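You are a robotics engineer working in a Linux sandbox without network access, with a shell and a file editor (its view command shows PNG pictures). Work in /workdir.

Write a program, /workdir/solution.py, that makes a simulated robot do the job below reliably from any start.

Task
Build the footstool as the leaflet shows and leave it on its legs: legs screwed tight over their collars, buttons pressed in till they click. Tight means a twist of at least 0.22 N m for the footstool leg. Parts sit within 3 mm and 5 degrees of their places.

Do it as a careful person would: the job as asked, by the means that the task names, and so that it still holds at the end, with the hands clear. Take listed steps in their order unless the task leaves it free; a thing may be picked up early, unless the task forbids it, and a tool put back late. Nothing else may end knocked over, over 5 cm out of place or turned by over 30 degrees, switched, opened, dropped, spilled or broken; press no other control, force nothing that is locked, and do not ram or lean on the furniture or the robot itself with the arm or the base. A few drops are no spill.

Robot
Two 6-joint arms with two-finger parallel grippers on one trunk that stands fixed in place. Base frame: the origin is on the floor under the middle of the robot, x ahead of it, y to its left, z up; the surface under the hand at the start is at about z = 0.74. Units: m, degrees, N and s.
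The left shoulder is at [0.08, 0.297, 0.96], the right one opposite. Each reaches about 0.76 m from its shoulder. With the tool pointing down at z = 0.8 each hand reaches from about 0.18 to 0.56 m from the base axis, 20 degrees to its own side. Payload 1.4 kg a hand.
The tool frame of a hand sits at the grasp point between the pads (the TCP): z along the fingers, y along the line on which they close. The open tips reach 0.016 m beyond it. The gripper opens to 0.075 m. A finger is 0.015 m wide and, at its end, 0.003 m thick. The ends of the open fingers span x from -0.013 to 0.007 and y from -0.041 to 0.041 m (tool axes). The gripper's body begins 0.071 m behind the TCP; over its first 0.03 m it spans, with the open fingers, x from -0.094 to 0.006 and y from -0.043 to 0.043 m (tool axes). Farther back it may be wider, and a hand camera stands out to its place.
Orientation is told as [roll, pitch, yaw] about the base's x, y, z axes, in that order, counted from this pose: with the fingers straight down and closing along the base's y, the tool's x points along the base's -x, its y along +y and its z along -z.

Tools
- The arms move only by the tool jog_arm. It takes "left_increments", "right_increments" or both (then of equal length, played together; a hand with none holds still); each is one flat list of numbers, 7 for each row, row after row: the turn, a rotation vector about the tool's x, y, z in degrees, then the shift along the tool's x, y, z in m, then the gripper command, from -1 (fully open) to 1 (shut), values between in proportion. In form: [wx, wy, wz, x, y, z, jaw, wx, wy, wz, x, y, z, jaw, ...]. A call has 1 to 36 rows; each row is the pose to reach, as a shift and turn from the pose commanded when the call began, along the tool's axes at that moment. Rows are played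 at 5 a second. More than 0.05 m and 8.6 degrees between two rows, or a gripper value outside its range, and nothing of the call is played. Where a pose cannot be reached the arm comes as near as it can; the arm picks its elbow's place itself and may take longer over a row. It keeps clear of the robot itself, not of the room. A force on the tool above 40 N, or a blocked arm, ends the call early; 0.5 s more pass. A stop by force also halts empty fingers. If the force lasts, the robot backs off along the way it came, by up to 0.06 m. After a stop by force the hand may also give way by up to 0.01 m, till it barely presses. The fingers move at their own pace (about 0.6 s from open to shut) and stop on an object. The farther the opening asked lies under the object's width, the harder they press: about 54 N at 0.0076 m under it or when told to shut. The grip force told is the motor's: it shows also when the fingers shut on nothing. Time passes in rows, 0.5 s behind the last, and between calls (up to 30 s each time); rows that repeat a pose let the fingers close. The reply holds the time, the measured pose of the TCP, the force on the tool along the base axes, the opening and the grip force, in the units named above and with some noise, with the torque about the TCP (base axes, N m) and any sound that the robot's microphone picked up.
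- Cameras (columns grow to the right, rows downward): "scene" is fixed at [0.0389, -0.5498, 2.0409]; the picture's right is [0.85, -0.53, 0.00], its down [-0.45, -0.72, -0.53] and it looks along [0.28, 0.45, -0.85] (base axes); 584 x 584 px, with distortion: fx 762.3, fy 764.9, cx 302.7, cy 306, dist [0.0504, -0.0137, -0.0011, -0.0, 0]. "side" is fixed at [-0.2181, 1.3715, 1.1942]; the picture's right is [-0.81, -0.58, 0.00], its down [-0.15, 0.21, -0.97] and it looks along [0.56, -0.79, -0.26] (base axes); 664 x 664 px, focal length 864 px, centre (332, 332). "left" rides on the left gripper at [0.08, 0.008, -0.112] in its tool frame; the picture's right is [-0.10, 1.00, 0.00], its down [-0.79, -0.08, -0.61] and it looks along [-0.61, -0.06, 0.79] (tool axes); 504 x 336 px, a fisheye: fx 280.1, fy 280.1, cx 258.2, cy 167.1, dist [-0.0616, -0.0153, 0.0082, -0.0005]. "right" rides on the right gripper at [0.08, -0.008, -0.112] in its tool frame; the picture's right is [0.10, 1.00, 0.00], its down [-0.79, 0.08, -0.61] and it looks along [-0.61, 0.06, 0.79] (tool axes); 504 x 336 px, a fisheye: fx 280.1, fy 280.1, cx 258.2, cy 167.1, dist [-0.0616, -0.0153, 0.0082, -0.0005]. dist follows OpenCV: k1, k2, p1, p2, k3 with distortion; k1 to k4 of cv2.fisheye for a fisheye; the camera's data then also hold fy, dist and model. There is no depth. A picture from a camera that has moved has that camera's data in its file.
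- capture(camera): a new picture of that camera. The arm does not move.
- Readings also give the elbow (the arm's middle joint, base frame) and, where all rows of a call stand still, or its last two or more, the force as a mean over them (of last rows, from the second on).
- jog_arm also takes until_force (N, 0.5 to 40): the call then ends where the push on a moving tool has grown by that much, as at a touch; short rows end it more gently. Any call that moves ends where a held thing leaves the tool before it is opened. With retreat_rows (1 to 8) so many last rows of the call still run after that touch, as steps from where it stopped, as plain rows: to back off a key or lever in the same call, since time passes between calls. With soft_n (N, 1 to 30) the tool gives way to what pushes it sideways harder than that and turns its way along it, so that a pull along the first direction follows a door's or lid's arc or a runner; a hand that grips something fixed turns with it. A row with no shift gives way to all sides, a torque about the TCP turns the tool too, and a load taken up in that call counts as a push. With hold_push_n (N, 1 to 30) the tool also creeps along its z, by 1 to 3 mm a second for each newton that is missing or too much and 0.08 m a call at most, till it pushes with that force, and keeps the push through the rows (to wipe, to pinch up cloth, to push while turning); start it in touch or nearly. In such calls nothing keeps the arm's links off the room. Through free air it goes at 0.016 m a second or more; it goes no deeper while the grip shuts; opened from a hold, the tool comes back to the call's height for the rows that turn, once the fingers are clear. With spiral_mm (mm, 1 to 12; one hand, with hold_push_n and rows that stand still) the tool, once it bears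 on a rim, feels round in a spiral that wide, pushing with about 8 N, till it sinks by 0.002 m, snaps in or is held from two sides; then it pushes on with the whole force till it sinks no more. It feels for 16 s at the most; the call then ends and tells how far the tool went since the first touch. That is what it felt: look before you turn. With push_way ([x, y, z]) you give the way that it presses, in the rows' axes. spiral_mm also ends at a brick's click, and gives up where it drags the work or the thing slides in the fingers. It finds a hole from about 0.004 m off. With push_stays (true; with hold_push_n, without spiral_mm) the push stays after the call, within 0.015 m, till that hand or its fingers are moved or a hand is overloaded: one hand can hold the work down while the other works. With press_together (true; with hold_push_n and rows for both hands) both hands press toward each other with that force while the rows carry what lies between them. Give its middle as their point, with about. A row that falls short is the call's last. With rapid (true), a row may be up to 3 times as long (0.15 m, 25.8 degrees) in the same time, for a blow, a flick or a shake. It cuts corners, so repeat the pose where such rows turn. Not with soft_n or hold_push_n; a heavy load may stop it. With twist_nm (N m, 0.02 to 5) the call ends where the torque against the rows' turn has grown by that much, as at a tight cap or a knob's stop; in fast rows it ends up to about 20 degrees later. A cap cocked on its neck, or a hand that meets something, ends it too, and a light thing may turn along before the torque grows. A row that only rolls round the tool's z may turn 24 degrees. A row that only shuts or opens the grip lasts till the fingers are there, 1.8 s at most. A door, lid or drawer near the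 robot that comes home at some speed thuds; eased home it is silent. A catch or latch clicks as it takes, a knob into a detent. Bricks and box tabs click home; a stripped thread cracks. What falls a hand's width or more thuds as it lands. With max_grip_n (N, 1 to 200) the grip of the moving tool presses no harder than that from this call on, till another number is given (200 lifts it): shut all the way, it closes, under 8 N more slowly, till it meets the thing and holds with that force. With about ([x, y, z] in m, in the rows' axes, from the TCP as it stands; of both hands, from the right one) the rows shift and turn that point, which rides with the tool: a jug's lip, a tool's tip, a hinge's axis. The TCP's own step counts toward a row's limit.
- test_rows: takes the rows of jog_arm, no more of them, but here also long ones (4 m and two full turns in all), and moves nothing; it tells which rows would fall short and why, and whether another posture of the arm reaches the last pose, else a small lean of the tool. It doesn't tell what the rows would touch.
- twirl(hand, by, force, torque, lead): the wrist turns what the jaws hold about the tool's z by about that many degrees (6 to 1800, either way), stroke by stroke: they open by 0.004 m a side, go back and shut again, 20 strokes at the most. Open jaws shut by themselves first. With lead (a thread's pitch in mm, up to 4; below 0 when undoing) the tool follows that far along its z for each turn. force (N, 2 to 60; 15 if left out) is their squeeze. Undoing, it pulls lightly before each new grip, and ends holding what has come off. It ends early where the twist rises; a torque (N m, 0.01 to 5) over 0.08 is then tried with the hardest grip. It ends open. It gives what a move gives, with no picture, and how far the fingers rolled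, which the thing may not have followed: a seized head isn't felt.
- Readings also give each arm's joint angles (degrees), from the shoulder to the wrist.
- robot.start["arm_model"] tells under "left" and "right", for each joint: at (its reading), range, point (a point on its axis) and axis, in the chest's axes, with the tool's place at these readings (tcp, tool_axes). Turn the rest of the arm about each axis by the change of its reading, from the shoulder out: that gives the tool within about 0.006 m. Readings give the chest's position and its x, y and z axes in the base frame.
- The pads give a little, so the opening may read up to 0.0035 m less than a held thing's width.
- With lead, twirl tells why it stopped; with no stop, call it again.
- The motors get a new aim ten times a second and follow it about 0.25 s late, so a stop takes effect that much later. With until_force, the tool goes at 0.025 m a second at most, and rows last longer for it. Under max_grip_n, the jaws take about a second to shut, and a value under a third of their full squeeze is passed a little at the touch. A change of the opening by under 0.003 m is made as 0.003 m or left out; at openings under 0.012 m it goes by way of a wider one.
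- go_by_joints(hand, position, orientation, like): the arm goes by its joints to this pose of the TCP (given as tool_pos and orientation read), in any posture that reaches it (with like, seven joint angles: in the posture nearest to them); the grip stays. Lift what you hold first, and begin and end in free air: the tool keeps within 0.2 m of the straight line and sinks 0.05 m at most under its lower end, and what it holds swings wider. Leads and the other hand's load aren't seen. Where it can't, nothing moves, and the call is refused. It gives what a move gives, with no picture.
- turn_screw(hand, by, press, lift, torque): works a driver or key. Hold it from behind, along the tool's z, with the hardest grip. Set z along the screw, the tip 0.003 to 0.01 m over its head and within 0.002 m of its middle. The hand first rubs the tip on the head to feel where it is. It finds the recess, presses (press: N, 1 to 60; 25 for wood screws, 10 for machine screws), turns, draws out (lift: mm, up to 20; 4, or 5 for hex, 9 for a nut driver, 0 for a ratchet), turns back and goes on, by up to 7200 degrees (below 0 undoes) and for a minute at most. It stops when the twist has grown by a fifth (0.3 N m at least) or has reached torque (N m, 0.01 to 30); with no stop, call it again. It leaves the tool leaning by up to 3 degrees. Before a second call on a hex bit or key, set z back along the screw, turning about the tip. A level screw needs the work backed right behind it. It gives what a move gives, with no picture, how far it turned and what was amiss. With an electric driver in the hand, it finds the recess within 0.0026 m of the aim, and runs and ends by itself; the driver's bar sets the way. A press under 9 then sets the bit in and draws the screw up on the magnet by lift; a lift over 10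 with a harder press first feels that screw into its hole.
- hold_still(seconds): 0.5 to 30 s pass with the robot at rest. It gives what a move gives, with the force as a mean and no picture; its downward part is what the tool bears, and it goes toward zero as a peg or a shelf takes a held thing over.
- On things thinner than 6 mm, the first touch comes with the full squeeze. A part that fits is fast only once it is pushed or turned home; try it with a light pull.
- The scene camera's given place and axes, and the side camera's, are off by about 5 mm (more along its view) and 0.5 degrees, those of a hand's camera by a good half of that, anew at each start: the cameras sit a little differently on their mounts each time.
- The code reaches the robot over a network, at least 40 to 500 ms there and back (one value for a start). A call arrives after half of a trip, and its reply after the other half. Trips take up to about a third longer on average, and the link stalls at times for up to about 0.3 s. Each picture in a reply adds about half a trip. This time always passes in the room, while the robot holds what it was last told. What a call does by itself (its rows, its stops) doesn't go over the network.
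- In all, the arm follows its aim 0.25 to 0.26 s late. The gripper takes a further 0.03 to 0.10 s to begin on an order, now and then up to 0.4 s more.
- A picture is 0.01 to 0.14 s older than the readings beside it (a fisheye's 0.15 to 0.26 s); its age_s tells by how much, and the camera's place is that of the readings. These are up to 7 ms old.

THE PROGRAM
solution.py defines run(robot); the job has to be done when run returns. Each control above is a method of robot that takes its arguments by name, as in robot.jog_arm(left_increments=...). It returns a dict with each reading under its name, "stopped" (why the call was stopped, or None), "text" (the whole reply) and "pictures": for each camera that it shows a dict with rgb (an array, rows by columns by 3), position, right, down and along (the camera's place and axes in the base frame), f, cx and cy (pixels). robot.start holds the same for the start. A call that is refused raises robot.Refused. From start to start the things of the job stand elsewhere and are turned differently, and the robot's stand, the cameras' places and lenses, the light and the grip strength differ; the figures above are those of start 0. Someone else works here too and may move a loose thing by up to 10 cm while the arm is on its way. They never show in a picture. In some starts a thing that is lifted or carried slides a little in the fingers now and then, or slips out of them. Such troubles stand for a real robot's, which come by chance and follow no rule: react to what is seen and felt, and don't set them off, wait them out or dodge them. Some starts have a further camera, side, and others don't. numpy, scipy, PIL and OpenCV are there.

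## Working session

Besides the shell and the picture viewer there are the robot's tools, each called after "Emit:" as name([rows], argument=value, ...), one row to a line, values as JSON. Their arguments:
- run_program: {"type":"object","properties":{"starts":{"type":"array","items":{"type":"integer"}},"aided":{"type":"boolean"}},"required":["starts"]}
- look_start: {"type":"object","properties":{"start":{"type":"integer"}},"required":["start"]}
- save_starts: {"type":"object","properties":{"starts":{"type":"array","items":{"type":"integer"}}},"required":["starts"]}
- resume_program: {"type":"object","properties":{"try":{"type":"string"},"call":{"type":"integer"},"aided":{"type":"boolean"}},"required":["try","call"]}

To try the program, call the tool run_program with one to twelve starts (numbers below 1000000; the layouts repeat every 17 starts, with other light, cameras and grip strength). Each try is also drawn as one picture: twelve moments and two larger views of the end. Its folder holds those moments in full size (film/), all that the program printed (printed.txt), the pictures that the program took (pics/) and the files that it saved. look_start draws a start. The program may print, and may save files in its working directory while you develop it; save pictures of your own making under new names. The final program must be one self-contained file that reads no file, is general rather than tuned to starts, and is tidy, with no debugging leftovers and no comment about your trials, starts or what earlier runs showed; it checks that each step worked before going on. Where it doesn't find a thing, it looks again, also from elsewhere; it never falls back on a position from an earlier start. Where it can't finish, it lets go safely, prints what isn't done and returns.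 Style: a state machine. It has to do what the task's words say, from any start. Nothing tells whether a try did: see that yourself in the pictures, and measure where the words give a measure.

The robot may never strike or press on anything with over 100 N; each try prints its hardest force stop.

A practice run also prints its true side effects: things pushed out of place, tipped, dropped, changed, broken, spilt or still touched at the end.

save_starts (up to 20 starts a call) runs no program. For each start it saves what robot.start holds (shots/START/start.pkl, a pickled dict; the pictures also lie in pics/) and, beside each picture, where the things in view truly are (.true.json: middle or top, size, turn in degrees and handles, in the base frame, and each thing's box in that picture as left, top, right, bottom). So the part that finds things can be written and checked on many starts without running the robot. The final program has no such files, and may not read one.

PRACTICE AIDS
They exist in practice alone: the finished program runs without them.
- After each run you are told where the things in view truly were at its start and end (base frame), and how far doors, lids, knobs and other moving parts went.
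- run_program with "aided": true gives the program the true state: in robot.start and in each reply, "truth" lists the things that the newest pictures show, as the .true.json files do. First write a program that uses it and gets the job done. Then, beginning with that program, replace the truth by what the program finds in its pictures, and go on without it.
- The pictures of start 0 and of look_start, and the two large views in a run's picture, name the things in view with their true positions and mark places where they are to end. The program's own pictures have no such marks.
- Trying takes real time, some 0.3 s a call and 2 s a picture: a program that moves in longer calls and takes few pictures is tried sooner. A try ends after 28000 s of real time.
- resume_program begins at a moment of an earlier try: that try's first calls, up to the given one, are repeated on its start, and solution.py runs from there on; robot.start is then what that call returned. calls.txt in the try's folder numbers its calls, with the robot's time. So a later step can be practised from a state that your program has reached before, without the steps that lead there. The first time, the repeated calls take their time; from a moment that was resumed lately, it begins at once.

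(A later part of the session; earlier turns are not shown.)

Emit:
run_program(starts=[17,18,19,21,22,24,25,31,23,26,27,29], aided=true)

```text
start 17: the program ran to its end; ended at 1120 s after 620 calls; force stops 0; side effects: none; picture: runs/030_start17/film.png
truly, at the start (base frame, m): footstool frame middle [0.456, 0.343, 0.762], turned -91.0 degrees; leg collar middle [0.611, 0.11, 0.744], turned -1.0 degrees; leg collar middle [0.661, -0.061, 0.744], turned 50.0 degrees; leg collar middle [0.5, 0.032, 0.744], turned -95.0 degrees; leg collar middle [0.681, 0.077, 0.744], turned 32.0 degrees; footstool slat middle [0.284, 0.518, 0.746], turned 0.0 degrees; footstool slat middle [0.303, 0.245, 0.746], turned -178.0 degrees; footstool pad middle [0.493, 0.625, 0.767], turned 2.0 degrees; footstool leg middle [0.621, 0.389, 0.805], turned 129.0 degrees; footstool leg middle [0.694, -0.149, 0.805], turned -124.0 degrees; footstool leg middle [0.254, 0.033, 0.805], turned 136.0 degrees; footstool leg middle [0.656, 0.216, 0.805], turned -62.0 degrees; footstool button middle [0.47, -0.09, 0.751], turned 74.0 degrees; footstool button middle [0.418, -0.139, 0.751], turned 122.0 degrees; footstool button middle [0.507, 0.166, 0.751], turned -121.0 degrees; footstool button middle [0.451, 0.148, 0.751], turned 149.0 degrees
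truly, at the end (base frame, m): footstool frame middle [0.415, 0.307, 0.762], turned -90.0 degrees; leg collar middle [0.495, 0.425, 0.769], turned 29.0 degrees; leg collar middle [0.337, 0.19, 0.769], turned 81.0 degrees; leg collar middle [0.492, 0.188, 0.769], turned -80.0 degrees; leg collar middle [0.338, 0.424, 0.769], turned 156.0 degrees; footstool slat middle [0.44, 0.7, 0.801], turned -88.0 degrees; footstool slat middle [0.445, 0.623, 0.801], turned -88.0 degrees; footstool pad middle [0.493, 0.625, 0.767], turned 2.0 degrees; footstool leg middle [0.446, 0.494, 0.756], turned 93.0 degrees; footstool leg middle [0.338, 0.425, 0.838], turned 31.0 degrees; footstool leg middle [0.493, 0.188, 0.838], turned 153.0 degrees; footstool leg middle [0.494, 0.424, 0.838], turned -42.0 degrees; footstool button middle [0.47, -0.09, 0.751], turned 74.0 degrees; footstool button middle [0.418, -0.139, 0.751], turned 122.0 degrees; footstool button middle [0.534, -0.05, 0.748], turned 113.0 degrees; footstool button middle [0.301, -0.139, 0.748], turned -3.0 degrees
ended ('legs', 619, 1116.7) t 1119.9 real 1822 cpu 64

start 18: the program ran to its end; ended at 2346 s after 1192 calls; force stops 0; side effects: none; picture: runs/030_start18/film.png
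truly, at the start (base frame, m): footstool frame middle [0.472, 0.217, 0.762], turned 81.0 degrees; leg collar middle [0.449, -0.173, 0.744], turned -176.0 degrees; leg collar middle [0.473, -0.036, 0.744], turned 10.0 degrees; leg collar middle [0.506, -0.313, 0.744], turned 70.0 degrees; leg collar middle [0.226, -0.024, 0.744], turned 70.0 degrees; footstool slat middle [0.248, 0.305, 0.746], turned 159.0 degrees; footstool slat middle [0.255, 0.122, 0.746], turned 4.0 degrees; footstool pad middle [0.41, 0.593, 0.767], turned -93.0 degrees; footstool leg middle [0.501, -0.241, 0.805], turned -52.0 degrees; footstool leg middle [0.553, 0.024, 0.805], turned -103.0 degrees; footstool leg middle [0.552, -0.123, 0.805], turned 89.0 degrees; footstool leg middle [0.628, -0.189, 0.805], turned 89.0 degrees; footstool button middle [0.316, 0.107, 0.751], turned 38.0 degrees; footstool button middle [0.311, -0.299, 0.751], turned -86.0 degrees; footstool button middle [0.685, -0.197, 0.751], turned 143.0 degrees; footstool button middle [0.573, -0.037, 0.751], turned 45.0 degrees
truly, at the end (base frame, m): footstool frame middle [0.418, 0.16, 0.88], turned -172.0 degrees; leg collar middle [0.523, 0.254, 0.874], turned 50.0 degrees; leg collar middle [0.546, 0.099, 0.874], turned -107.0 degrees; leg collar middle [0.291, 0.221, 0.874], turned 89.0 degrees; leg collar middle [0.312, 0.066, 0.874], turned -135.0 degrees; footstool slat middle [0.467, 0.167, 0.897], turned 8.0 degrees; footstool slat middle [0.368, 0.153, 0.897], turned 8.0 degrees; footstool pad middle [0.418, 0.16, 0.919], turned -172.0 degrees; footstool leg middle [0.524, 0.254, 0.805], turned -175.0 degrees; footstool leg middle [0.312, 0.066, 0.805], turned -1.0 degrees; footstool leg middle [0.546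, 0.099, 0.805], turned 171.0 degrees; footstool leg middle [0.29, 0.221, 0.805], turned 78.0 degrees; footstool button middle [0.381, 0.195, 0.947], turned 114.0 degrees; footstool button middle [0.392, 0.116, 0.947], turned 40.0 degrees; footstool button middle [0.317, 0.187, 0.947], turned -155.0 degrees; footstool button middle [0.519, 0.134, 0.947], turned 53.0 degrees
ended ('buttons', 1191, 2340.9) t 2345.4 real 3720 cpu 102

start 19: the program ran to its end; ended at 2313 s after 1191 calls; force stops 0; side effects: none; picture: runs/030_start19/film.png
truly, at the start (base frame, m): footstool frame middle [0.502, 0.331, 0.762], turned -88.0 degrees; leg collar middle [0.562, 0.114, 0.744], turned 60.0 degrees; leg collar middle [0.634, -0.108, 0.744], turned -139.0 degrees; leg collar middle [0.548, 0.01, 0.744], turned -95.0 degrees; leg collar middle [0.478, -0.202, 0.744], turned -83.0 degrees; footstool slat middle [0.358, 0.414, 0.746], turned 0.0 degrees; footstool slat middle [0.347, 0.225, 0.746], turned -1.0 degrees; footstool pad middle [0.458, 0.718, 0.767], turned 108.0 degrees; footstool leg middle [0.321, 0.005, 0.805], turned 125.0 degrees; footstool leg middle [0.674, 0.387, 0.805], turned 1.0 degrees; footstool leg middle [0.677, 0.078, 0.805], turned 12.0 degrees; footstool leg middle [0.514, -0.121, 0.805], turned 96.0 degrees; footstool button middle [0.434, 0.14, 0.751], turned 24.0 degrees; footstool button middle [0.543, -0.19, 0.751], turned -179.0 degrees; footstool button middle [0.488, -0.191, 0.759], turned -101.0 degrees; footstool button middle [0.491, 0.021, 0.751], turned -43.0 degrees
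truly, at the end (base frame, m): footstool frame middle [0.513, 0.353, 0.88], turned 52.0 degrees; leg collar middle [0.503, 0.212, 0.874], turned -129.0 degrees; leg collar middle [0.379, 0.309, 0.874], turned 40.0 degrees; leg collar middle [0.648, 0.398, 0.874], turned 42.0 degrees; leg collar middle [0.525, 0.494, 0.874], turned -15.0 degrees; footstool slat middle [0.544, 0.392, 0.897], turned -128.0 degrees; footstool slat middle [0.483, 0.314, 0.897], turned 52.0 degrees; footstool pad middle [0.587, 0.157, 0.838], turned 39.0 degrees; footstool leg middle [0.379, 0.308, 0.805], turned 132.0 degrees; footstool leg middle [0.502, 0.212, 0.805], turned -27.0 degrees; footstool leg middle [0.648, 0.398, 0.805], turned -40.0 degrees; footstool leg middle [0.525, 0.494, 0.805], turned -164.0 degrees; footstool button middle [0.319, 0.632, 0.748], turned -150.0 degrees; footstool button middle [0.543, -0.19, 0.751], turned -179.0 degrees; footstool button middle [0.334, -0.219, 0.748], turned 57.0 degrees; footstool button middle [0.487, 0.013, 0.748], turned -40.0 degrees
ended ('pad', 1162, 2221.2) t 2312.7 real 3630 cpu 299

start 21: the program ran to its end; ended at 2395 s after 1423 calls; force stops 0; side effects: none; picture: runs/030_start21/film.png
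truly, at the start (base frame, m): footstool frame middle [0.417, 0.108, 0.762], turned -89.0 degrees; leg collar middle [0.608, -0.17, 0.744], turned 99.0 degrees; leg collar middle [0.514, -0.345, 0.744], turned -102.0 degrees; leg collar middle [0.479, -0.082, 0.744], turned 128.0 degrees; leg collar middle [0.538, -0.161, 0.744], turned 1.0 degrees; footstool slat middle [0.262, 0.204, 0.746], turned 170.0 degrees; footstool slat middle [0.252, 0.005, 0.746], turned -8.0 degrees; footstool pad middle [0.451, 0.505, 0.767], turned 70.0 degrees; footstool leg middle [0.572, 0.04, 0.805], turned 50.0 degrees; footstool leg middle [0.61, -0.258, 0.805], turned -80.0 degrees; footstool leg middle [0.273, -0.386, 0.805], turned -100.0 degrees; footstool leg middle [0.535, -0.243, 0.805], turned 103.0 degrees; footstool button middle [0.484, -0.204, 0.751], turned -2.0 degrees; footstool button middle [0.399, -0.336, 0.751], turned 153.0 degrees; footstool button middle [0.232, -0.226, 0.751], turned -67.0 degrees; footstool button middle [0.436, -0.152, 0.751], turned -21.0 degrees
truly, at the end (base frame, m): footstool frame middle [0.489, 0.096, 0.88], turned 10.0 degrees; leg collar middle [0.592, 0.193, 0.874], turned 166.0 degrees; leg collar middle [0.36, 0.153, 0.874], turned -37.0 degrees; leg collar middle [0.618, 0.039, 0.874], turned 151.0 degrees; leg collar middle [0.386, 0.0, 0.874], turned -169.0 degrees; footstool slat middle [0.538, 0.104, 0.897], turned -171.0 degrees; footstool slat middle [0.44, 0.088, 0.897], turned 10.0 degrees; footstool pad middle [0.489, 0.096, 0.919], turned 10.0 degrees; footstool leg middle [0.386, -0.001, 0.805], turned -164.0 degrees; footstool leg middle [0.36, 0.153, 0.805], turned 134.0 degrees; footstool leg middle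 [0.593, 0.193, 0.805], turned -58.0 degrees; footstool leg middle [0.619, 0.039, 0.805], turned 126.0 degrees; footstool button middle [0.578, 0.152, 0.947], turned 37.0 degrees; footstool button middle [0.514, 0.141, 0.947], turned -81.0 degrees; footstool button middle [0.451, 0.131, 0.947], turned -14.0 degrees; footstool button middle [0.591, 0.073, 0.947], turned -9.0 degrees
ended ('buttons', 1422, 2390.7) t 2395.1 real 3740 cpu 115

start 22: the program ran to its end; ended at 2197 s after 1145 calls; force stops 0; side effects: none; picture: runs/030_start22/film.png
truly, at the start (base frame, m): footstool frame middle [0.448, 0.149, 0.762], turned 17.0 degrees; leg collar middle [0.432, -0.216, 0.744], turned 172.0 degrees; leg collar middle [0.486, -0.05, 0.744], turned 3.0 degrees; leg collar middle [0.51, -0.236, 0.744], turned 65.0 degrees; leg collar middle [0.552, -0.324, 0.744], turned 3.0 degrees; footstool slat middle [0.244, 0.198, 0.746], turned 0.0 degrees; footstool slat middle [0.233, 0.002, 0.746], turned -4.0 degrees; footstool pad middle [0.356, 0.473, 0.767], turned -1.0 degrees; footstool leg middle [0.343, -0.044, 0.805], turned -177.0 degrees; footstool leg middle [0.681, -0.193, 0.805], turned -139.0 degrees; footstool leg middle [0.509, -0.423, 0.805], turned 29.0 degrees; footstool leg middle [0.34, -0.364, 0.805], turned 129.0 degrees; footstool button middle [0.479, -0.16, 0.751], turned 30.0 degrees; footstool button middle [0.438, -0.419, 0.751], turned 76.0 degrees; footstool button middle [0.395, -0.023, 0.751], turned -94.0 degrees; footstool button middle [0.594, -0.031, 0.751], turned -148.0 degrees
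truly, at the end (base frame, m): footstool frame middle [0.467, 0.053, 0.88], turned 124.0 degrees; leg collar middle [0.464, 0.194, 0.874], turned -152.0 degrees; leg collar middle [0.337, 0.106, 0.874], turned 123.0 degrees; leg collar middle [0.469, -0.089, 0.874], turned 46.0 degrees; leg collar middle [0.598, 0.0, 0.874], turned 76.0 degrees; footstool slat middle [0.495, 0.011, 0.897], turned -56.0 degrees; footstool slat middle [0.438, 0.094, 0.897], turned 124.0 degrees; footstool pad middle [0.466, 0.053, 0.919], turned -56.0 degrees; footstool leg middle [0.469, -0.088, 0.805], turned 28.0 degrees; footstool leg middle [0.336, 0.106, 0.805], turned -147.0 degrees; footstool leg middle [0.598, 0.0, 0.805], turned 104.0 degrees; footstool leg middle [0.465, 0.194, 0.805], turned -30.0 degrees; footstool button middle [0.479, -0.16, 0.751], turned 30.0 degrees; footstool button middle [0.438, -0.419, 0.751], turned 76.0 degrees; footstool button middle [0.565, -0.181, 0.748], turned -72.0 degrees; footstool button middle [0.623, -0.373, 0.748], turned 140.0 degrees
ended ('pad', 1129, 2160.4) t 2197.4 real 3701 cpu 146

start 24: the program ran to its end; ended at 2091 s after 1201 calls; force stops 4, the hardest at 43 N; side effects: none; picture: runs/030_start24/film.png
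truly, at the start (base frame, m): footstool frame middle [0.464, 0.224, 0.762], turned -96.0 degrees; leg collar middle [0.512, 0.014, 0.744], turned -113.0 degrees; leg collar middle [0.704, -0.186, 0.744], turned 172.0 degrees; leg collar middle [0.5, -0.113, 0.744], turned -120.0 degrees; leg collar middle [0.491, -0.193, 0.744], turned -85.0 degrees; footstool slat middle [0.3, 0.32, 0.746], turned 0.0 degrees; footstool slat middle [0.305, 0.097, 0.746], turned 5.0 degrees; footstool pad middle [0.445, 0.599, 0.767], turned -112.0 degrees; footstool leg middle [0.602, -0.103, 0.805], turned 124.0 degrees; footstool leg middle [0.503, -0.296, 0.805], turned -44.0 degrees; footstool leg middle [0.642, -0.281, 0.805], turned 173.0 degrees; footstool leg middle [0.551, -0.232, 0.805], turned -98.0 degrees; footstool button middle [0.493, -0.109, 0.759], turned -87.0 degrees; footstool button middle [0.24, 0.227, 0.751], turned -20.0 degrees; footstool button middle [0.591, -0.014, 0.751], turned 20.0 degrees; footstool button middle [0.255, -0.122, 0.751], turned 1.0 degrees
truly, at the end (base frame, m): footstool frame middle [0.363, 0.28, 0.88], turned 56.0 degrees; leg collar middle [0.495, 0.334, 0.874], turned 56.0 degrees; leg collar middle [0.234, 0.225, 0.874], turned 7.0 degrees; leg collar middle [0.362, 0.138, 0.874], turned 26.0 degrees; leg collar middle [0.365, 0.421, 0.874], turned -9.0 degrees; footstool slat middle [0.391, 0.321, 0.897], turned -124.0 degrees; footstool slat middle [0.336, 0.239, 0.897], turned 56.0 degrees; footstool pad middle [0.584, 0.199, 0.768], turned 58.0 degrees; footstool leg middle [0.494, 0.335, 0.805], turned 170.0 degrees; footstool leg middle [0.364, 0.421, 0.805], turned -39.0 degrees; footstool leg middle [0.233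, 0.225, 0.805], turned 73.0 degrees; footstool leg middle [0.363, 0.138, 0.805], turned -31.0 degrees; footstool button middle [0.361, -0.267, 0.748], turned 160.0 degrees; footstool button middle [0.305, 0.735, 0.748], turned 13.0 degrees; footstool button middle [0.406, 0.498, 0.748], turned 42.0 degrees; footstool button middle [0.351, 0.58, 0.748], turned 91.0 degrees
ended ('buttons', 1195, 2076.8) t 2090.5 real 3594 cpu 171

start 25: the program ran to its end; ended at 1940 s after 1098 calls; force stops 0; side effects: none; picture: runs/030_start25/film.png
truly, at the start (base frame, m): footstool frame middle [0.515, 0.12, 0.762], turned -90.0 degrees; leg collar middle [0.547, -0.163, 0.744], turned -137.0 degrees; leg collar middle [0.515, -0.332, 0.744], turned 77.0 degrees; leg collar middle [0.35, -0.375, 0.744], turned -30.0 degrees; leg collar middle [0.699, -0.186, 0.744], turned 162.0 degrees; footstool slat middle [0.353, 0.243, 0.746], turned -9.0 degrees; footstool slat middle [0.354, 0.021, 0.746], turned 14.0 degrees; footstool pad middle [0.51, 0.451, 0.767], turned 0.0 degrees; footstool leg middle [0.619, -0.16, 0.805], turned -56.0 degrees; footstool leg middle [0.693, 0.033, 0.805], turned -140.0 degrees; footstool leg middle [0.596, -0.341, 0.805], turned 172.0 degrees; footstool leg middle [0.505, -0.433, 0.805], turned -158.0 degrees; footstool button middle [0.44, -0.341, 0.751], turned 122.0 degrees; footstool button middle [0.329, -0.215, 0.751], turned 149.0 degrees; footstool button middle [0.521, -0.272, 0.751], turned -174.0 degrees; footstool button middle [0.518, -0.067, 0.751], turned 136.0 degrees
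truly, at the end (base frame, m): footstool frame middle [0.486, 0.154, 0.84], turned -75.0 degrees; leg collar middle [0.504, 0.036, 0.918], turned -73.0 degrees; leg collar middle [0.444, 0.265, 0.917], turned 88.0 degrees; leg collar middle [0.515, 0.039, 0.761], turned 109.0 degrees; leg collar middle [0.455, 0.268, 0.761], turned -70.0 degrees; footstool slat middle [0.456, 0.526, 0.801], turned 91.0 degrees; footstool slat middle [0.458, 0.451, 0.801], turned 91.0 degrees; footstool pad middle [0.51, 0.451, 0.767], turned 0.0 degrees; footstool leg middle [0.438, 0.019, 0.912], turned -95.0 degrees; footstool leg middle [0.378, 0.247, 0.912], turned -73.0 degrees; footstool leg middle [0.448, 0.022, 0.757], turned -71.0 degrees; footstool leg middle [0.389, 0.25, 0.757], turned -80.0 degrees; footstool button middle [0.44, -0.341, 0.751], turned 122.0 degrees; footstool button middle [0.329, -0.215, 0.751], turned 149.0 degrees; footstool button middle [0.521, -0.272, 0.751], turned -174.0 degrees; footstool button middle [0.509, -0.118, 0.751], turned -156.0 degrees
ended ('turn_over', 1047, 1834.9) t 1940.2 real 3465 cpu 169

start 31: the program ran to its end; ended at 2528 s after 1348 calls; force stops 0; side effects: none; picture: runs/030_start31/film.png
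truly, at the start (base frame, m): footstool frame middle [0.537, 0.109, 0.762], turned -102.0 degrees; leg collar middle [0.262, 0.096, 0.744], turned -103.0 degrees; leg collar middle [0.306, -0.353, 0.744], turned 0.0 degrees; leg collar middle [0.641, -0.429, 0.744], turned -149.0 degrees; leg collar middle [0.268, -0.218, 0.744], turned -140.0 degrees; footstool slat middle [0.349, 0.16, 0.746], turned 172.0 degrees; footstool slat middle [0.264, -0.083, 0.746], turned -4.0 degrees; footstool pad middle [0.598, 0.501, 0.767], turned -2.0 degrees; footstool leg middle [0.603, -0.126, 0.805], turned -136.0 degrees; footstool leg middle [0.598, -0.295, 0.805], turned -105.0 degrees; footstool leg middle [0.539, -0.156, 0.805], turned 91.0 degrees; footstool leg middle [0.76, -0.32, 0.805], turned -50.0 degrees; footstool button middle [0.48, -0.135, 0.751], turned 140.0 degrees; footstool button middle [0.337, 0.023, 0.751], turned -162.0 degrees; footstool button middle [0.467, -0.416, 0.751], turned -15.0 degrees; footstool button middle [0.379, -0.053, 0.751], turned 10.0 degrees
truly, at the end (base frame, m): footstool frame middle [0.491, 0.189, 0.88], turned -45.0 degrees; leg collar middle [0.521, 0.051, 0.874], turned -1.0 degrees; leg collar middle [0.63, 0.162, 0.874], turned 61.0 degrees; leg collar middle [0.461, 0.327, 0.874], turned -89.0 degrees; leg collar middle [0.352, 0.216, 0.874], turned -69.0 degrees; footstool slat middle [0.527, 0.154, 0.897], turned -45.0 degrees; footstool slat middle [0.455, 0.224, 0.897], turned 135.0 degrees; footstool pad middle [0.491, 0.189, 0.919], turned -44.0 degrees; footstool leg middle [0.352, 0.216, 0.805], turned -121.0 degrees; footstool leg middle [0.63, 0.162, 0.805], turned -90.0 degrees; footstool leg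 middle [0.52, 0.051, 0.805], turned 100.0 degrees; footstool leg middle [0.461, 0.327, 0.805], turned 121.0 degrees; footstool button middle [0.587, 0.151, 0.947], turned 173.0 degrees; footstool button middle [0.542, 0.196, 0.947], turned -37.0 degrees; footstool button middle [0.45, 0.285, 0.947], turned 104.0 degrees; footstool button middle [0.44, 0.183, 0.947], turned 164.0 degrees
ended ('buttons', 1347, 2524.2) t 2528.1 real 3836 cpu 86

start 23: the program ran to its end; ended at 2780 s after 1312 calls; force stops 0; side effects: stool button holder was pushed out of place; picture: runs/030_start23/film.png
truly, at the start (base frame, m): footstool frame middle [0.432, 0.046, 0.762], turned -92.0 degrees; leg collar middle [0.598, -0.004, 0.744], turned 67.0 degrees; leg collar middle [0.376, -0.163, 0.744], turned -115.0 degrees; leg collar middle [0.225, -0.23, 0.744], turned 43.0 degrees; leg collar middle [0.56, -0.502, 0.744], turned -92.0 degrees; footstool slat middle [0.235, 0.105, 0.746], turned -22.0 degrees; footstool slat middle [0.288, -0.076, 0.746], turned -2.0 degrees; footstool pad middle [0.387, 0.375, 0.767], turned -79.0 degrees; footstool leg middle [0.502, -0.189, 0.805], turned 4.0 degrees; footstool leg middle [0.385, -0.501, 0.805], turned 150.0 degrees; footstool leg middle [0.604, -0.18, 0.805], turned -3.0 degrees; footstool leg middle [0.229, -0.404, 0.805], turned 1.0 degrees; footstool button middle [0.573, -0.302, 0.751], turned 66.0 degrees; footstool button middle [0.532, -0.379, 0.751], turned 138.0 degrees; footstool button middle [0.643, -0.268, 0.751], turned 73.0 degrees; footstool button middle [0.437, -0.238, 0.751], turned 159.0 degrees
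truly, at the end (base frame, m): footstool frame middle [0.342, -0.117, 0.88], turned -128.0 degrees; leg collar middle [0.208, -0.162, 0.874], turned 76.0 degrees; leg collar middle [0.353, 0.024, 0.874], turned -149.0 degrees; leg collar middle [0.331, -0.259, 0.874], turned 8.0 degrees; leg collar middle [0.476, -0.073, 0.874], turned 159.0 degrees; footstool slat middle [0.373, -0.078, 0.897], turned 52.0 degrees; footstool slat middle [0.312, -0.156, 0.897], turned 52.0 degrees; footstool pad middle [0.481, 0.155, 0.767], turned -60.0 degrees; footstool leg middle [0.354, 0.024, 0.805], turned 88.0 degrees; footstool leg middle [0.331, -0.258, 0.805], turned -118.0 degrees; footstool leg middle [0.208, -0.162, 0.805], turned 109.0 degrees; footstool leg middle [0.477, -0.073, 0.805], turned -43.0 degrees; footstool button middle [0.573, -0.302, 0.751], turned 66.0 degrees; footstool button middle [0.532, -0.379, 0.751], turned 138.0 degrees; footstool button middle [0.643, -0.268, 0.751], turned 73.0 degrees; footstool button middle [0.437, -0.238, 0.751], turned 159.0 degrees
ended ('pad', 1259, 2657.2) t 2780.0 real 4296 cpu 215

start 26: the program ran to its end; ended at 2231 s after 1352 calls; force stops 0; side effects: none; picture: runs/030_start26/film.png
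truly, at the start (base frame, m): footstool frame middle [0.404, 0.226, 0.762], turned -92.0 degrees; leg collar middle [0.566, 0.255, 0.744], turned 13.0 degrees; leg collar middle [0.657, -0.154, 0.744], turned -11.0 degrees; leg collar middle [0.519, -0.105, 0.744], turned -168.0 degrees; leg collar middle [0.481, -0.271, 0.744], turned -164.0 degrees; footstool slat middle [0.256, 0.32, 0.746], turned 1.0 degrees; footstool slat middle [0.259, 0.105, 0.746], turned 0.0 degrees; footstool pad middle [0.432, 0.587, 0.767], turned 29.0 degrees; footstool leg middle [0.571, 0.041, 0.805], turned 135.0 degrees; footstool leg middle [0.36, -0.307, 0.805], turned 72.0 degrees; footstool leg middle [0.409, -0.005, 0.805], turned -177.0 degrees; footstool leg middle [0.467, -0.176, 0.805], turned -9.0 degrees; footstool button middle [0.538, -0.018, 0.751], turned -105.0 degrees; footstool button middle [0.592, -0.16, 0.751], turned 142.0 degrees; footstool button middle [0.295, -0.267, 0.751], turned -93.0 degrees; footstool button middle [0.405, 0.048, 0.751], turned 78.0 degrees
truly, at the end (base frame, m): footstool frame middle [0.416, 0.258, 0.88], turned 0.0 degrees; leg collar middle [0.535, 0.181, 0.874], turned -88.0 degrees; leg collar middle [0.298, 0.335, 0.874], turned 161.0 degrees; leg collar middle [0.299, 0.18, 0.874], turned 49.0 degrees; leg collar middle [0.534, 0.336, 0.874], turned 14.0 degrees; footstool slat middle [0.466, 0.258, 0.897], turned 1.0 degrees; footstool slat middle [0.366, 0.257, 0.897], turned 0.0 degrees; footstool pad middle [0.416, 0.258, 0.919], turned 0.0 degrees; footstool leg middle [0.535, 0.18, 0.805], turned 159.0 degrees; footstool leg middle [0.298, 0.335, 0.805], turned 103.0 degrees; footstool leg middle [0.299, 0.179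, 0.805], turned 52.0 degrees; footstool leg middle [0.534, 0.336, 0.805], turned -117.0 degrees; footstool button middle [0.512, 0.218, 0.947], turned -89.0 degrees; footstool button middle [0.448, 0.218, 0.947], turned 115.0 degrees; footstool button middle [0.32, 0.217, 0.947], turned -46.0 degrees; footstool button middle [0.32, 0.297, 0.947], turned -59.0 degrees
ended ('buttons', 1351, 2225.7) t 2231.4 real 3554 cpu 136

start 27: the program ran to its end; ended at 2381 s after 1153 calls; force stops 0; side effects: none; picture: runs/030_start27/film.png
truly, at the start (base frame, m): footstool frame middle [0.519, 0.21, 0.762], turned 173.0 degrees; leg collar middle [0.392, -0.006, 0.744], turned -70.0 degrees; leg collar middle [0.638, -0.008, 0.744], turned 26.0 degrees; leg collar middle [0.443, -0.323, 0.744], turned 48.0 degrees; leg collar middle [0.276, -0.216, 0.744], turned -178.0 degrees; footstool slat middle [0.293, 0.247, 0.746], turned 2.0 degrees; footstool slat middle [0.284, 0.062, 0.746], turned 170.0 degrees; footstool pad middle [0.5, 0.548, 0.767], turned -5.0 degrees; footstool leg middle [0.524, -0.193, 0.805], turned 97.0 degrees; footstool leg middle [0.673, -0.082, 0.805], turned 98.0 degrees; footstool leg middle [0.711, -0.229, 0.805], turned 79.0 degrees; footstool leg middle [0.734, -0.162, 0.805], turned 26.0 degrees; footstool button middle [0.506, -0.072, 0.751], turned 178.0 degrees; footstool button middle [0.429, -0.091, 0.748], turned -78.0 degrees; footstool button middle [0.266, -0.115, 0.751], turned -53.0 degrees; footstool button middle [0.326, -0.326, 0.751], turned -120.0 degrees
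truly, at the end (base frame, m): footstool frame middle [0.492, 0.144, 0.88], turned 105.0 degrees; leg collar middle [0.447, 0.01, 0.874], turned -50.0 degrees; leg collar middle [0.598, 0.051, 0.874], turned -115.0 degrees; leg collar middle [0.386, 0.238, 0.874], turned 120.0 degrees; leg collar middle [0.537, 0.279, 0.874], turned 59.0 degrees; footstool slat middle [0.479, 0.192, 0.897], turned 105.0 degrees; footstool slat middle [0.504, 0.096, 0.897], turned -75.0 degrees; footstool pad middle [0.491, 0.144, 0.919], turned -75.0 degrees; footstool leg middle [0.385, 0.237, 0.805], turned 8.0 degrees; footstool leg middle [0.447, 0.01, 0.805], turned 20.0 degrees; footstool leg middle [0.598, 0.051, 0.805], turned -7.0 degrees; footstool leg middle [0.536, 0.278, 0.805], turned 14.0 degrees; footstool button middle [0.555, 0.062, 0.947], turned 149.0 degrees; footstool button middle [0.478, 0.041, 0.947], turned -47.0 degrees; footstool button middle [0.522, 0.185, 0.947], turned 5.0 degrees; footstool button middle [0.428, 0.227, 0.947], turned 73.0 degrees
ended ('buttons', 1152, 2375.9) t 2380.4 real 3664 cpu 80

start 29: the program ran to its end; ended at 3413 s after 1146 calls; force stops 1, the hardest at 40 N; side effects: none; picture: runs/030_start29/film.png
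truly, at the start (base frame, m): footstool frame middle [0.498, 0.231, 0.762], turned -179.0 degrees; leg collar middle [0.506, 0.018, 0.744], turned -94.0 degrees; leg collar middle [0.604, -0.076, 0.744], turned -101.0 degrees; leg collar middle [0.51, -0.239, 0.744], turned 66.0 degrees; leg collar middle [0.267, -0.074, 0.744], turned 45.0 degrees; footstool slat middle [0.318, 0.265, 0.746], turned 1.0 degrees; footstool slat middle [0.373, 0.048, 0.746], turned 82.0 degrees; footstool pad middle [0.469, 0.541, 0.767], turned 36.0 degrees; footstool leg middle [0.568, 0.016, 0.805], turned -15.0 degrees; footstool leg middle [0.495, -0.381, 0.805], turned 67.0 degrees; footstool leg middle [0.52, -0.098, 0.805], turned -22.0 degrees; footstool leg middle [0.264, -0.183, 0.805], turned -78.0 degrees; footstool button middle [0.746, -0.194, 0.751], turned -4.0 degrees; footstool button middle [0.728, -0.029, 0.751], turned -31.0 degrees; footstool button middle [0.508, 0.02, 0.751], turned -56.0 degrees; footstool button middle [0.473, -0.16, 0.751], turned 137.0 degrees
truly, at the end (base frame, m): footstool frame middle [0.438, 0.139, 0.769], turned -138.0 degrees; leg collar middle [0.579, 0.16, 0.77], turned -47.0 degrees; leg collar middle [0.472, 0.277, 0.78], turned 17.0 degrees; leg collar middle [0.298, 0.118, 0.78], turned -162.0 degrees; leg collar middle [0.404, 0.001, 0.77], turned 117.0 degrees; footstool slat middle [0.311, 0.244, 0.746], turned 25.0 degrees; footstool slat middle [0.423, 0.603, 0.801], turned 126.0 degrees; footstool pad middle [0.468, 0.541, 0.767], turned 36.0 degrees; footstool leg middle [0.581, 0.158, 0.839], turned -31.0 degrees; footstool leg middle [0.302, 0.114, 0.849], turned 127.0 degrees; footstool leg middle [0.407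, -0.001, 0.839], turned -38.0 degrees; footstool leg middle [0.476, 0.273, 0.849], turned -45.0 degrees; footstool button middle [0.746, -0.194, 0.751], turned -4.0 degrees; footstool button middle [0.728, -0.029, 0.751], turned -31.0 degrees; footstool button middle [0.327, 0.674, 0.748], turned -34.0 degrees; footstool button middle [0.473, -0.16, 0.751], turned 137.0 degrees
ended ('turn_over', 1113, 3233.5) t 3412.9 real 5455 cpu 1419
```

```bash
cd /workdir/dev; cat tr.sh; cat lg.sh; for k in 17 18 19 21 22 24 25 31 23 26 27 29; do echo "## $k"; tail -n 3 ../runs/030_start$k/log.txt | cut -c1-200; done
```

```text
# troubles of a run: tr.sh RUN [starts…]
r=$1; shift
for d in $( [ $# -gt 0 ] && for k in $@; do echo /workdir/runs/${r}_start$k; done || ls -d /workdir/runs/${r}_* ); do echo "--- $(basename $d)"; awk '/^===/{c=$4} /^ see/{c=$2} /^[a-z_]+: |Error|^HEARD.*thud/{print c, $0}' $d/log.txt | sed -E 's/ at \[[^]]*\]//; s/the //g; s/ to \[.*//; s/\[.*//' | cut -c1-${W:-80} | uniq -c -f1 | awk '{n=$1; $1=""; printf "%s%s;", $0, (n>1?" x" n:"")} END{print ""}'; done
# lg.sh RUN START FROM TO [exclude-regex]
awk -v a=$3 -v b=$4 '/^===/{c=$4} /^ see/{c=$2} c>=a && c<=b' /workdir/runs/$1_start$2/log.txt | grep -Ev "${5:-nudge}" | sed -E 's/ +/ /g; s/\[ /[/g; s/ \]/]/g' | cut -c1-${W:-150}
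## 17
=== legs call 619 t 1117 cpu 63
legs: no hand can bring the leg at [0.445, 0.495, 0.756] to its place
Not done: screwing the legs on, standing the stool up, laying the slats in, fitting the pad, pressing the buttons in
## 18
  press 10 [ 0.1  -0.79  0.68] [-0.5 -0.6 11.3] TRUE [-1.  1.  0.] tilt 0
=== buttons call 1191 t 2341 cpu 102
The footstool is built.
## 19
 see 1190 l [0.12 0.02 0.14] 
pad: no further pad is to be seen
Not done: fitting the pad, pressing the buttons in
## 21
  press 10 [ 0.55 -0.26  1.56] [ 0.8  0.1 13.5] TRUE [0. 1. 0.] tilt 0
=== buttons call 1422 t 2391 cpu 115
The footstool is built.
## 22
lost sight of the pad at [0.427, 0.076, 0.926]
pad: the pad at [0.427, 0.076, 0.926] is not where it should be
Not done: fitting the pad, pressing the buttons in
## 24
STOP ['time: 2085.5', "left joints allow a turn about the tool's z of: [60.0, -180.0]", 'stops so far: 5, the hardest at 43 N', 'stopped in row 10 (left hand): the force on the tool passed its limit a
buttons: the left arm was stopped: stopped in row 10 (left hand): the force on the tool passed its limit at 42 N (the readings are from after the stop); the commanded pose is now the measured one
Not done: pressing the buttons in
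## 25
 see 1097 l [0.55 0.17 0.53] 
released [ 0.53 -1.18 -0.26 -0.02 -0.   -0.13] 
Not done: standing the stool up, laying the slats in, fitting the pad, pressing the buttons in
## 31
  press 10 [ 0.57 -0.26 -0.02] [-2.7  1.1  8.2] 
=== buttons call 1347 t 2524 cpu 86
The footstool is built.
## 23
 see 1308 l [0.1  0.03 0.06] 
released [-5.16 -2.05 -0.01  0.01  0.01  0.62] 
Not done: fitting the pad, pressing the buttons in
## 26
released [-0.09  0.59  0.06 -0.03  0.02 -0.09] TRUE [-1. -1.  0.] tilt 0
=== buttons call 1351 t 2226 cpu 136
The footstool is built.
## 27
released [-0.17 -0.05  0.05  0.    0.06 -0.01] TRUE [0. 1. 0.] tilt 0
=== buttons call 1152 t 2376 cpu 80
The footstool is built.
## 29
 see 1145 l [-0.16  0.23  0.67] !sla:0.43/-1
turn_over: no further stool is to be seen
Not done: standing the stool up, laying the slats in, fitting the pad, pressing the buttons in
```

```bash
cd /workdir/dev; bash tr.sh 030 | cut -c1-220
```

```text
--- 030_start17
 203 collars: left arm was stopped: stopped in row 28 (left hand): held thing lef; 331 legs: leg has slid far in fingers; 332 recover: as it sits in hand, leg cannot be brought x2; 608 legs: no hand can bring leg to its 
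--- 030_start18
 549 legs: right arm was stopped: out of reach; 562 recover: right arm was stopped: out of reach; 1105 buttons: fingers missed button;
--- 030_start19
 110 clear_bench: slat or its place is not seen as expected; 111 recover: as it sits in hand, slat cannot be brought x2; 894 pad: as it sits in hand, pad cannot be brought; 895 recover: as it sits in hand, pad cannot be 
--- 030_start21
 44 clear_bench: fingers missed button; 54 clear_bench: button is not where it should be; 609 legs: leg did not stay where it was put; 1135 buttons: left arm was stopped: out of reach x9;
--- 030_start22
 558 legs: leg does not go in; 838 turn_over: left arm was stopped: out of reach; 856 slats: left arm was stopped: stopped in row 5 (left hand): held thing left t; 946 pad: left arm was stopped: stopped in row 9 (left ha
--- 030_start23
 103 clear_bench: left arm was stopped: out of reach; 636 legs: leg does not go in; 827 turn_over: stool is not where it should be; 844 turn_over: right arm was stopped: out of reach; 871 slats: slat or its place is not 
--- 030_start24
 776 turn_over: left arm was stopped: stopped in row 8 (left hand): held thing le; 903 slats: slat does not go in; 1044 buttons: button or its place is not seen as expected; 1068 buttons: left arm cannot reach its goal; 
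--- 030_start25
 41 clear_bench: button is not where it should be; 243 collars: fingers missed collar; 670 legs: leg has slid far in fingers; 816 turn_over: left arm was stopped: stopped in row 29 (left hand): arm was bloc x2; 851 recov
--- 030_start26
 41 clear_bench: button is not where it should be; 52 clear_bench: fingers missed button x3; 94 clear_bench: button is not where it should be; 744 turn_over: stool is not where it should be; 857 pad: pad or its place is 
--- 030_start27
 957 buttons: button is not where it should be;
--- 030_start29
 47 clear_bench: fingers missed button; 81 clear_bench: slat or its place is not seen as expected; 82 recover: as it sits in hand, slat cannot be brought x2; 274 draw_near: something lies in way of frame; 856 HEARD thud;
--- 030_start31
 873 pad: left arm cannot reach its goal;
```

```bash
cd /workdir/dev; cat src/90_job.py src/75_pad.py
```

```text
# ---------------------------------------------------------------- the job

STATES = ("survey", "clear_bench", "collars", "draw_near", "legs", "turn_over", "slats", "pad", "buttons")
LEAFLET = {"collars": "putting the collars on", "legs": "screwing the legs on", "turn_over": "standing the stool up",
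           "slats": "laying the slats in", "pad": "fitting the pad", "buttons": "pressing the buttons in"}


class Job(Handler):
    """The state machine. Each state does one step, checks it, and names the state that comes next."""

    PATIENCE, STEPS = 8, 150

    def run(self, state="survey"):
        for _ in range(self.STEPS):
            if state == "done" or self.setbacks > self.PATIENCE:
                break
            checkpoint(self, state)  # DEV
            try:
                if self.setbacks:
                    self.recover()
                if state != "survey":
                    self.take_stock()
                state, self.setbacks = getattr(self, "state_" + state)(), 0
            except self.troubles as trouble:
                print(f"{state}: {trouble}")
                isinstance(trouble, Trouble) or print(traceback.format_exc())  # DEV
                self.setbacks += 1
        self.stand_back()
        self.report(state)

    def stand_back(self):
        """Put down whatever is still held and take the hands clear."""
        for self.setbacks in (1, self.PATIENCE):
            with suppress(*self.troubles):
                self.recover()
        for arm in self.arms * 2:
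            with suppress(*self.troubles):
                self.park(arm)

    def report(self, state):
        silent = sum(not button.fast for button in self.world.fitted(BUTTON))
        if state != "done":
            print("Not done:", ", ".join(LEAFLET[name] for name in STATES[STATES.index(state):] if name in LEAFLET))
        elif silent:
            print(f"Not done: {silent} of the buttons did not click.")
        else:
            print("The footstool is built.")

    @property
    def frame(self):
        return self.loose(next(shape for shape in (FRAME, STOOL, FOOTSTOOL) if self.world.kit[shape]))[0]

    def loose(self, shape):
        """The parts of a shape that are still to be fitted; they are searched for if none is known."""
        if all(part.bearer for part in self.world.of(shape)):
            self.search(shape)
        parts = [part for part in self.world.of(shape) if part.bearer is None]
        if not parts:
            raise Trouble(f"no further {shape.name} is to be seen")
        return parts

    def next_seat(self, shape, bearer):
        """The farthest seat for this shape that is still empty."""
        return max(self.world.open_seats(shape), default=None,
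                   key=lambda seat: min(norm((bearer.pose @ seat)[:3, 3] - root) for root in ROOT.values()))

    def recover(self):
        """Empty the hands and draw them off."""
        for arm in self.arms:
            for way in (self.put_back, self.put_back, self.let_go_here):
                try:
                    if self.still_holds(arm):
                        arm.held.mishaps += 1
                        way(arm)
                except self.troubles as trouble:
                    print(f"recover: {trouble}")
            if Space(self.world, arm).room(arm.posture[None], arm.opening)[0] < 0.015:
                arm.follow([arm.posture], burden=np.zeros(3), free=False, rest=0)
                arm.grip(max(arm.jaw, arm.opening + 0.01))
                self.rise(arm, 0.05)

    def still_holds(self, arm):
        if arm.held:
            arm.grip(0)
        if arm.held and arm.opening < 0.012:
            part, arm.held, arm.burden = arm.held, None, np.zeros(3)
            self.lose(part)
        return bool(arm.held)

    def put_back(self, arm):
        """Put the held part down on a free spot, or else about where it was taken from."""
        part, home = arm.held, self.homes[arm.held.shape]
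        with suppress(Trouble):
            self.rise(arm, 0.02)
        if part.shape.radius < 0.1:
            spots = list(islice(self.free_spots(part, [arm], size=part.shape.radius), 12))
            lies = {BUTTON: [*TOPPLED.poses, *UPTURNED.poses], LEG: FALLEN.poses[::4]}.get(part.shape, [])
            stops = spots * (part.shape is not BUTTON) + [shifted(T, [*spot[:2, 3], TABLE]) for spot in spots for T in lies]
        else:
            stops = [moved(home, self.dice.normal(0, by, 6) * [1, 1, 0, 0, 0, 8]) for by in np.linspace(0, 0.04, 40)]
            skins = np.array([carry(T, part.shape.skin) for T in stops])
            stops = np.array(stops)[room_around(skins, np.zeros(1), Space(self.world, arm).bodies) > 4 * MM]
        self.put_down(arm, next((T for T in stops if self.can_put(arm, T)), home))

    def can_put(self, arm, T):
        try:
            self.best_turn(arm, T, "put")
        except Trouble:
            return False
        return True

    def let_go_here(self, arm):
        """Lower the held part till it rests on whatever is below it, and open the fingers little by little."""
        part, height = arm.held, np.inf
        with suppress(Trouble):
            while arm.pose[2, 3] < height - 4 * MM:
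                height = arm.pose[2, 3]
                self.lower(arm, 0.012)
            self.bear(arm, np.zeros(3))
        arm.held, arm.burden = None, np.zeros(3)
        self.lose(part)
        for opening in np.linspace(arm.opening, GRASPS[part.shape].opening, 4)[1:]:
            arm.grip(opening)
        arm.glide(arm.pose @ pose(0.05 * Z), 0.006, free=False, partly=True)

    def take_stock(self):
        """Find again whatever has not been where it was expected."""
        for part in [part for part in self.world.parts if part.misses > 1 and (part.bearer is None or part.shape is BUTTON)]:
            self.lose(part)
        if self.last_known:
            self.search(*KIT)

    def state_survey(self):
        self.survey()
        self.loose(FRAME)
        return "clear_bench"

    def state_clear_bench(self):
        """Make room round the frame: the slats wait on the pad, the buttons farther off."""
        world, frame, pad = self.world, self.frame, self.loose(PAD)[0]
        bench = [obstacle(cone(-1, 1, 0.24, 0.24, frame.place))]
        for button in world.of(BUTTON):
            on_collar = any(norm((button.place - collar.place)[:2]) < 0.036 for collar in world.of(COLLAR))
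            if (on_collar or norm(button.place - frame.place) < 0.24) and self.put_aside(button, bench):
                return "clear_bench"
        for slat in world.of(SLAT):
            near = norm(slat.place - frame.place) < 0.24
            if slat.place[2] < pad.place[2] and (self.lay_on(pad, slat) or self.drag(slat) or near and self.put_aside(slat, bench)):
                return "clear_bench"
        return "collars"

    def lay_on(self, pad, slat):
        """Lay a slat on the pad, well away from the frame. Tells whether that could be done."""
        start, moves = self.holds(slat, slat.pose), []
        lengthwise = pose(grid([-0.05, 0, 0.05], [-0.075, 0, 0.075], [0.028]), rz(np.pi / 2))
        for stop in pad.pose @ np.vstack([lengthwise, pose(grid(np.linspace(-0.1, 0.1, 6), [0], [0.028]))]):
            if room_around(carry(stop, SLAT.skin)[None], np.zeros(1), self.world.bodies(pad, slat))[0] > 0.03:
                move = self.link(slat, start, self.holds(slat, stop, "put", start))
                crowding = 5 * ramp(norm(stop[:3, 3] - self.frame.place), 0.38, 0.2)
                moves.append(move._replace(cost=move.cost + crowding, stop=stop))
        move = cheapest(moves)
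        if np.isfinite(move.cost):
            self.shift(move)
        return np.isfinite(move.cost)

    def state_collars(self):
        frame = self.frame
        seat = self.next_seat(COLLAR, frame)
        if seat is None:
            return "draw_near"
        arm = self.fetch(self.loose(COLLAR), frame.pose @ seat)
        self.insert(arm, frame, seat, 0.0195)
        return "collars"

    def state_draw_near(self):
        move = Siting(self, self.frame).for_screwing()
        if move:
            self.shift(move)
        return "clear_bench" if move else "legs"

    def state_legs(self):
        frame = self.frame
        for leg in self.world.fitted(LEG):
            if not leg.fast:
                Screwing(self, leg).run()
                return "legs"
        seat = self.next_seat(LEG, frame)
        if seat is None:
            self.world.unite(frame, STOOL)
            return "turn_over"
        arm = self.fetch(self.loose(LEG), frame.pose @ seat)
        self.insert(arm, frame, seat, 0.012, 4.5 * MM)
        return "legs"

    def state_turn_over(self):
        siting, upright = Siting(self, self.frame), lean(self.frame.pose) < 3 * DEG
        move = siting.on_its_legs(self.loose(PAD)[0])
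        if upright and not move:
            print("rest", siting.rest_of_job(self.frame.pose), np.diff(siting.detail, prepend=0))  # DEV
            return "slats"
        move = move or Siting(self, self.frame).on_its_side()
        if not move:
            raise Trouble("there is no room to turn the stool over")
        self.shift(move)
        return "turn_over"

    def state_slats(self):
        stool = self.frame
        seat = self.next_seat(SLAT, stool)
        if seat is None:
            return "pad"
        arm = self.fetch(self.loose(SLAT), stool.pose @ seat)
        self.insert(arm, stool, seat, 0.012)
        return "slats"

    def state_pad(self):
        stool = self.frame
        pads, goal = self.loose(PAD), stool.pose @ SEATS[PAD][0]
        move = Siting(self, pads[0]).for_fitting(goal)
        if not move and self.plan(pads[0], goal).cost == np.inf:
            move = Siting(self, stool).on_its_legs(pads[0], anyhow=True)
        if move:
            self.shift(move)
            return "pad"
        arm = self.fetch(pads, goal)
        pad = arm.held
        Padding(self, arm, stool).run()
        self.world.unite(pad, FOOTSTOOL)
        return "buttons"

    def state_buttons(self):
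        stool = self.frame
        for button in self.world.fitted(BUTTON):
            if not button.fast and button.presses < 3:
                self.thumb(button)
                return "buttons"
        seat = self.next_seat(BUTTON, stool)
        if seat is None:
            return "done"
        arm = self.fetch(self.loose(BUTTON), stool.pose @ seat)
        button = arm.held
        self.insert(arm, stool, seat, 0.011)
        button.fast = arm.clicked()
        return "buttons"

    def thumb(self, button):
        """Press a button that stands in its hole home with the shut fingertips."""
        R = np.vstack([ALL_ROUND @ ry(pitch * DEG) for pitch in PITCHES])
        hands = pose(button.place + 0.011 * Z - R @ NIP, R)
        costs = {arm: stiff(arm, shifted(hands, 0.03 * Z)) + stiff(arm, hands) + lean(hands) for arm in self.arms}
        arm = min(self.arms, key=lambda arm: costs[arm].min())
        hand = inv(button.pose) @ hands[costs[arm].argmin()]
        self.travel(arm, shifted(button.pose @ hand, 0.03 * Z), 0.0)
        self.world.doubt(button.bearer, SETTLED)
        self.make_sure(arm, button)
        arm.glide(shifted(button.pose @ hand, 5 * MM * Z))
        arm.nudge(NIP, button.place, MM)
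        arm.heard = []
        self.lower(arm, 7 * MM)
        self.press(arm, NIP - 0.007 * Z, (10, 16, 22, 27))
        button.fast, button.presses = arm.clicked(), button.presses + 1
        self.rise(arm, 0.03)


def run(robot):
    Job(robot).run()


# ---------------------------------------------------------------- fitting the pad

class Padding:
    """Sets the held pad's dowels into the frame's holes, the one farthest from the hand first."""

    TILT = 2.3 * DEG

    def __init__(self, handler, arm, stool):
        self.handler, self.world, self.arm, self.pad, self.stool = handler, handler.world, arm, arm.held, stool
        lifted = handler.best_turn(arm, shifted(stool.pose @ SEATS[PAD][0], 0.024 * Z))
        self.seat = inv(stool.pose) @ shifted(lifted, -0.024 * Z)
        tips = DOWELS + PAD.foot
        self.onlooker, self.dowel = None, tips[(tips @ arm.move.grasp.back).argmin()]

    @property
    def back(self):
        return self.arm.move.grasp.at(self.stool.pose @ self.seat).back

    def over_seat(self, height, tilt=TILT):
        """The hand's pose with the pad's far dowel this high over its seat, and the near side raised by a tilt."""
        T = shifted(self.stool.pose @ self.seat, height * Z)
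        tip = carry(T, self.dowel)
        return pose(tip, rot(tilt * cross(self.back, Z))) @ shifted(T, -tip) @ inv(self.pad.local)

    def is_down(self, within):
        off = gap(self.stool.pose @ self.seat, self.pad.pose)
        print("pad", off / U6, self.arm.force, true_gap(self))  # DEV
        return off[2] < within and norm(off[:2]) < 4 * MM

    def watch(self):
        """The hand that holds the pad sees it only edge on; the other hand's camera has the last word."""
        if self.arm.held:
            self.handler.check_hold(self.arm, self.stool)
            self.is_down(0)  # DEV
            self.world.doubt(self.pad, SLID * [3, 0.5, 3, 0.2, 1.5, 0.2])
        return self.onlooker and self.handler.look(self.onlooker, self.pad, self.stool)

    def hover(self):
        arm = self.arm
        for height in (0.022, 0.016):
            self.watch()
            self.is_down(0)  # DEV
            arm.settle(self.over_seat(height), MM, carry(self.pad.local, self.dowel), partly=True)

    def rub(self, width):
        """Bear on the far dowel and zigzag across its hole; once it is in, the pad turns about it."""
        arm, start, weight = self.arm, self.over_seat(2 * MM), GRASPS[PAD].weight
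        arm.glide(start, 0.003, burden=0.75 * weight, free=False, partly=True)
        self.handler.rub(arm, start, unit(start[:3, 2] * [1, 1, 0]), width, lambda: self.is_down(7.5 * MM))
        arm.glide(self.over_seat(0.0, 0.5 * DEG), 0.003, burden=0.3 * weight, free=False, partly=True)
        self.world.doubt(self.stool, 2 * NUDGED)
        self.world.doubt(self.pad, 0.5 * SLID)

    def let_go(self):
        """Open the hand so that its lower finger stays where it is, and draw that out from under the pad."""
        arm, pad = self.arm, self.pad
        arm.held = None
        self.world.put(pad, None, self.stool.pose @ self.seat, 6 * SEATED)
        arm.glide(shifted(arm.pose, 6 * MM * Z), 0.003, jaw=arm.opening + 0.012, burden=np.zeros(3), free=False, partly=True)
        arm.glide(shifted(arm.pose, 0.034 * self.back), 0.004, free=False, partly=True)
        arm.settle(shifted(pad.pose @ arm.move.grasp.entry, -2 * MM * Z), 8 * MM, partly=True)
        self.handler.rise(arm, 0.04)
        self.world.doubt(self.stool, 2 * NUDGED)
        if not self.watch():
            self.handler.inspect(pad, 0.15)

    def run(self):
        arm = self.arm
        self.handler.travel(arm, self.over_seat(0.045))
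        with suppress(Trouble):
            other, T = self.handler.vantage(self.stool.place + 0.03 * Z, 0.2, slant=50 * DEG)
            self.handler.travel(other, T, OPEN)
            self.onlooker = other
        for width in (4 * MM, 6 * MM, 5 * MM, 8 * MM):
            self.hover()
            self.rub(width)
            self.watch()
            if self.is_down(5.5 * MM):
                self.let_go()
                break
            arm.glide(self.over_seat(0.02), 0.004, burden=GRASPS[PAD].weight, partly=True)
        if arm.held or not self.is_down(2.5 * MM):
            raise Trouble(f"the dowels of the {self.pad} do not go in")
        self.world.put(self.pad, self.stool, self.stool.pose @ self.seat, SEATED)
```

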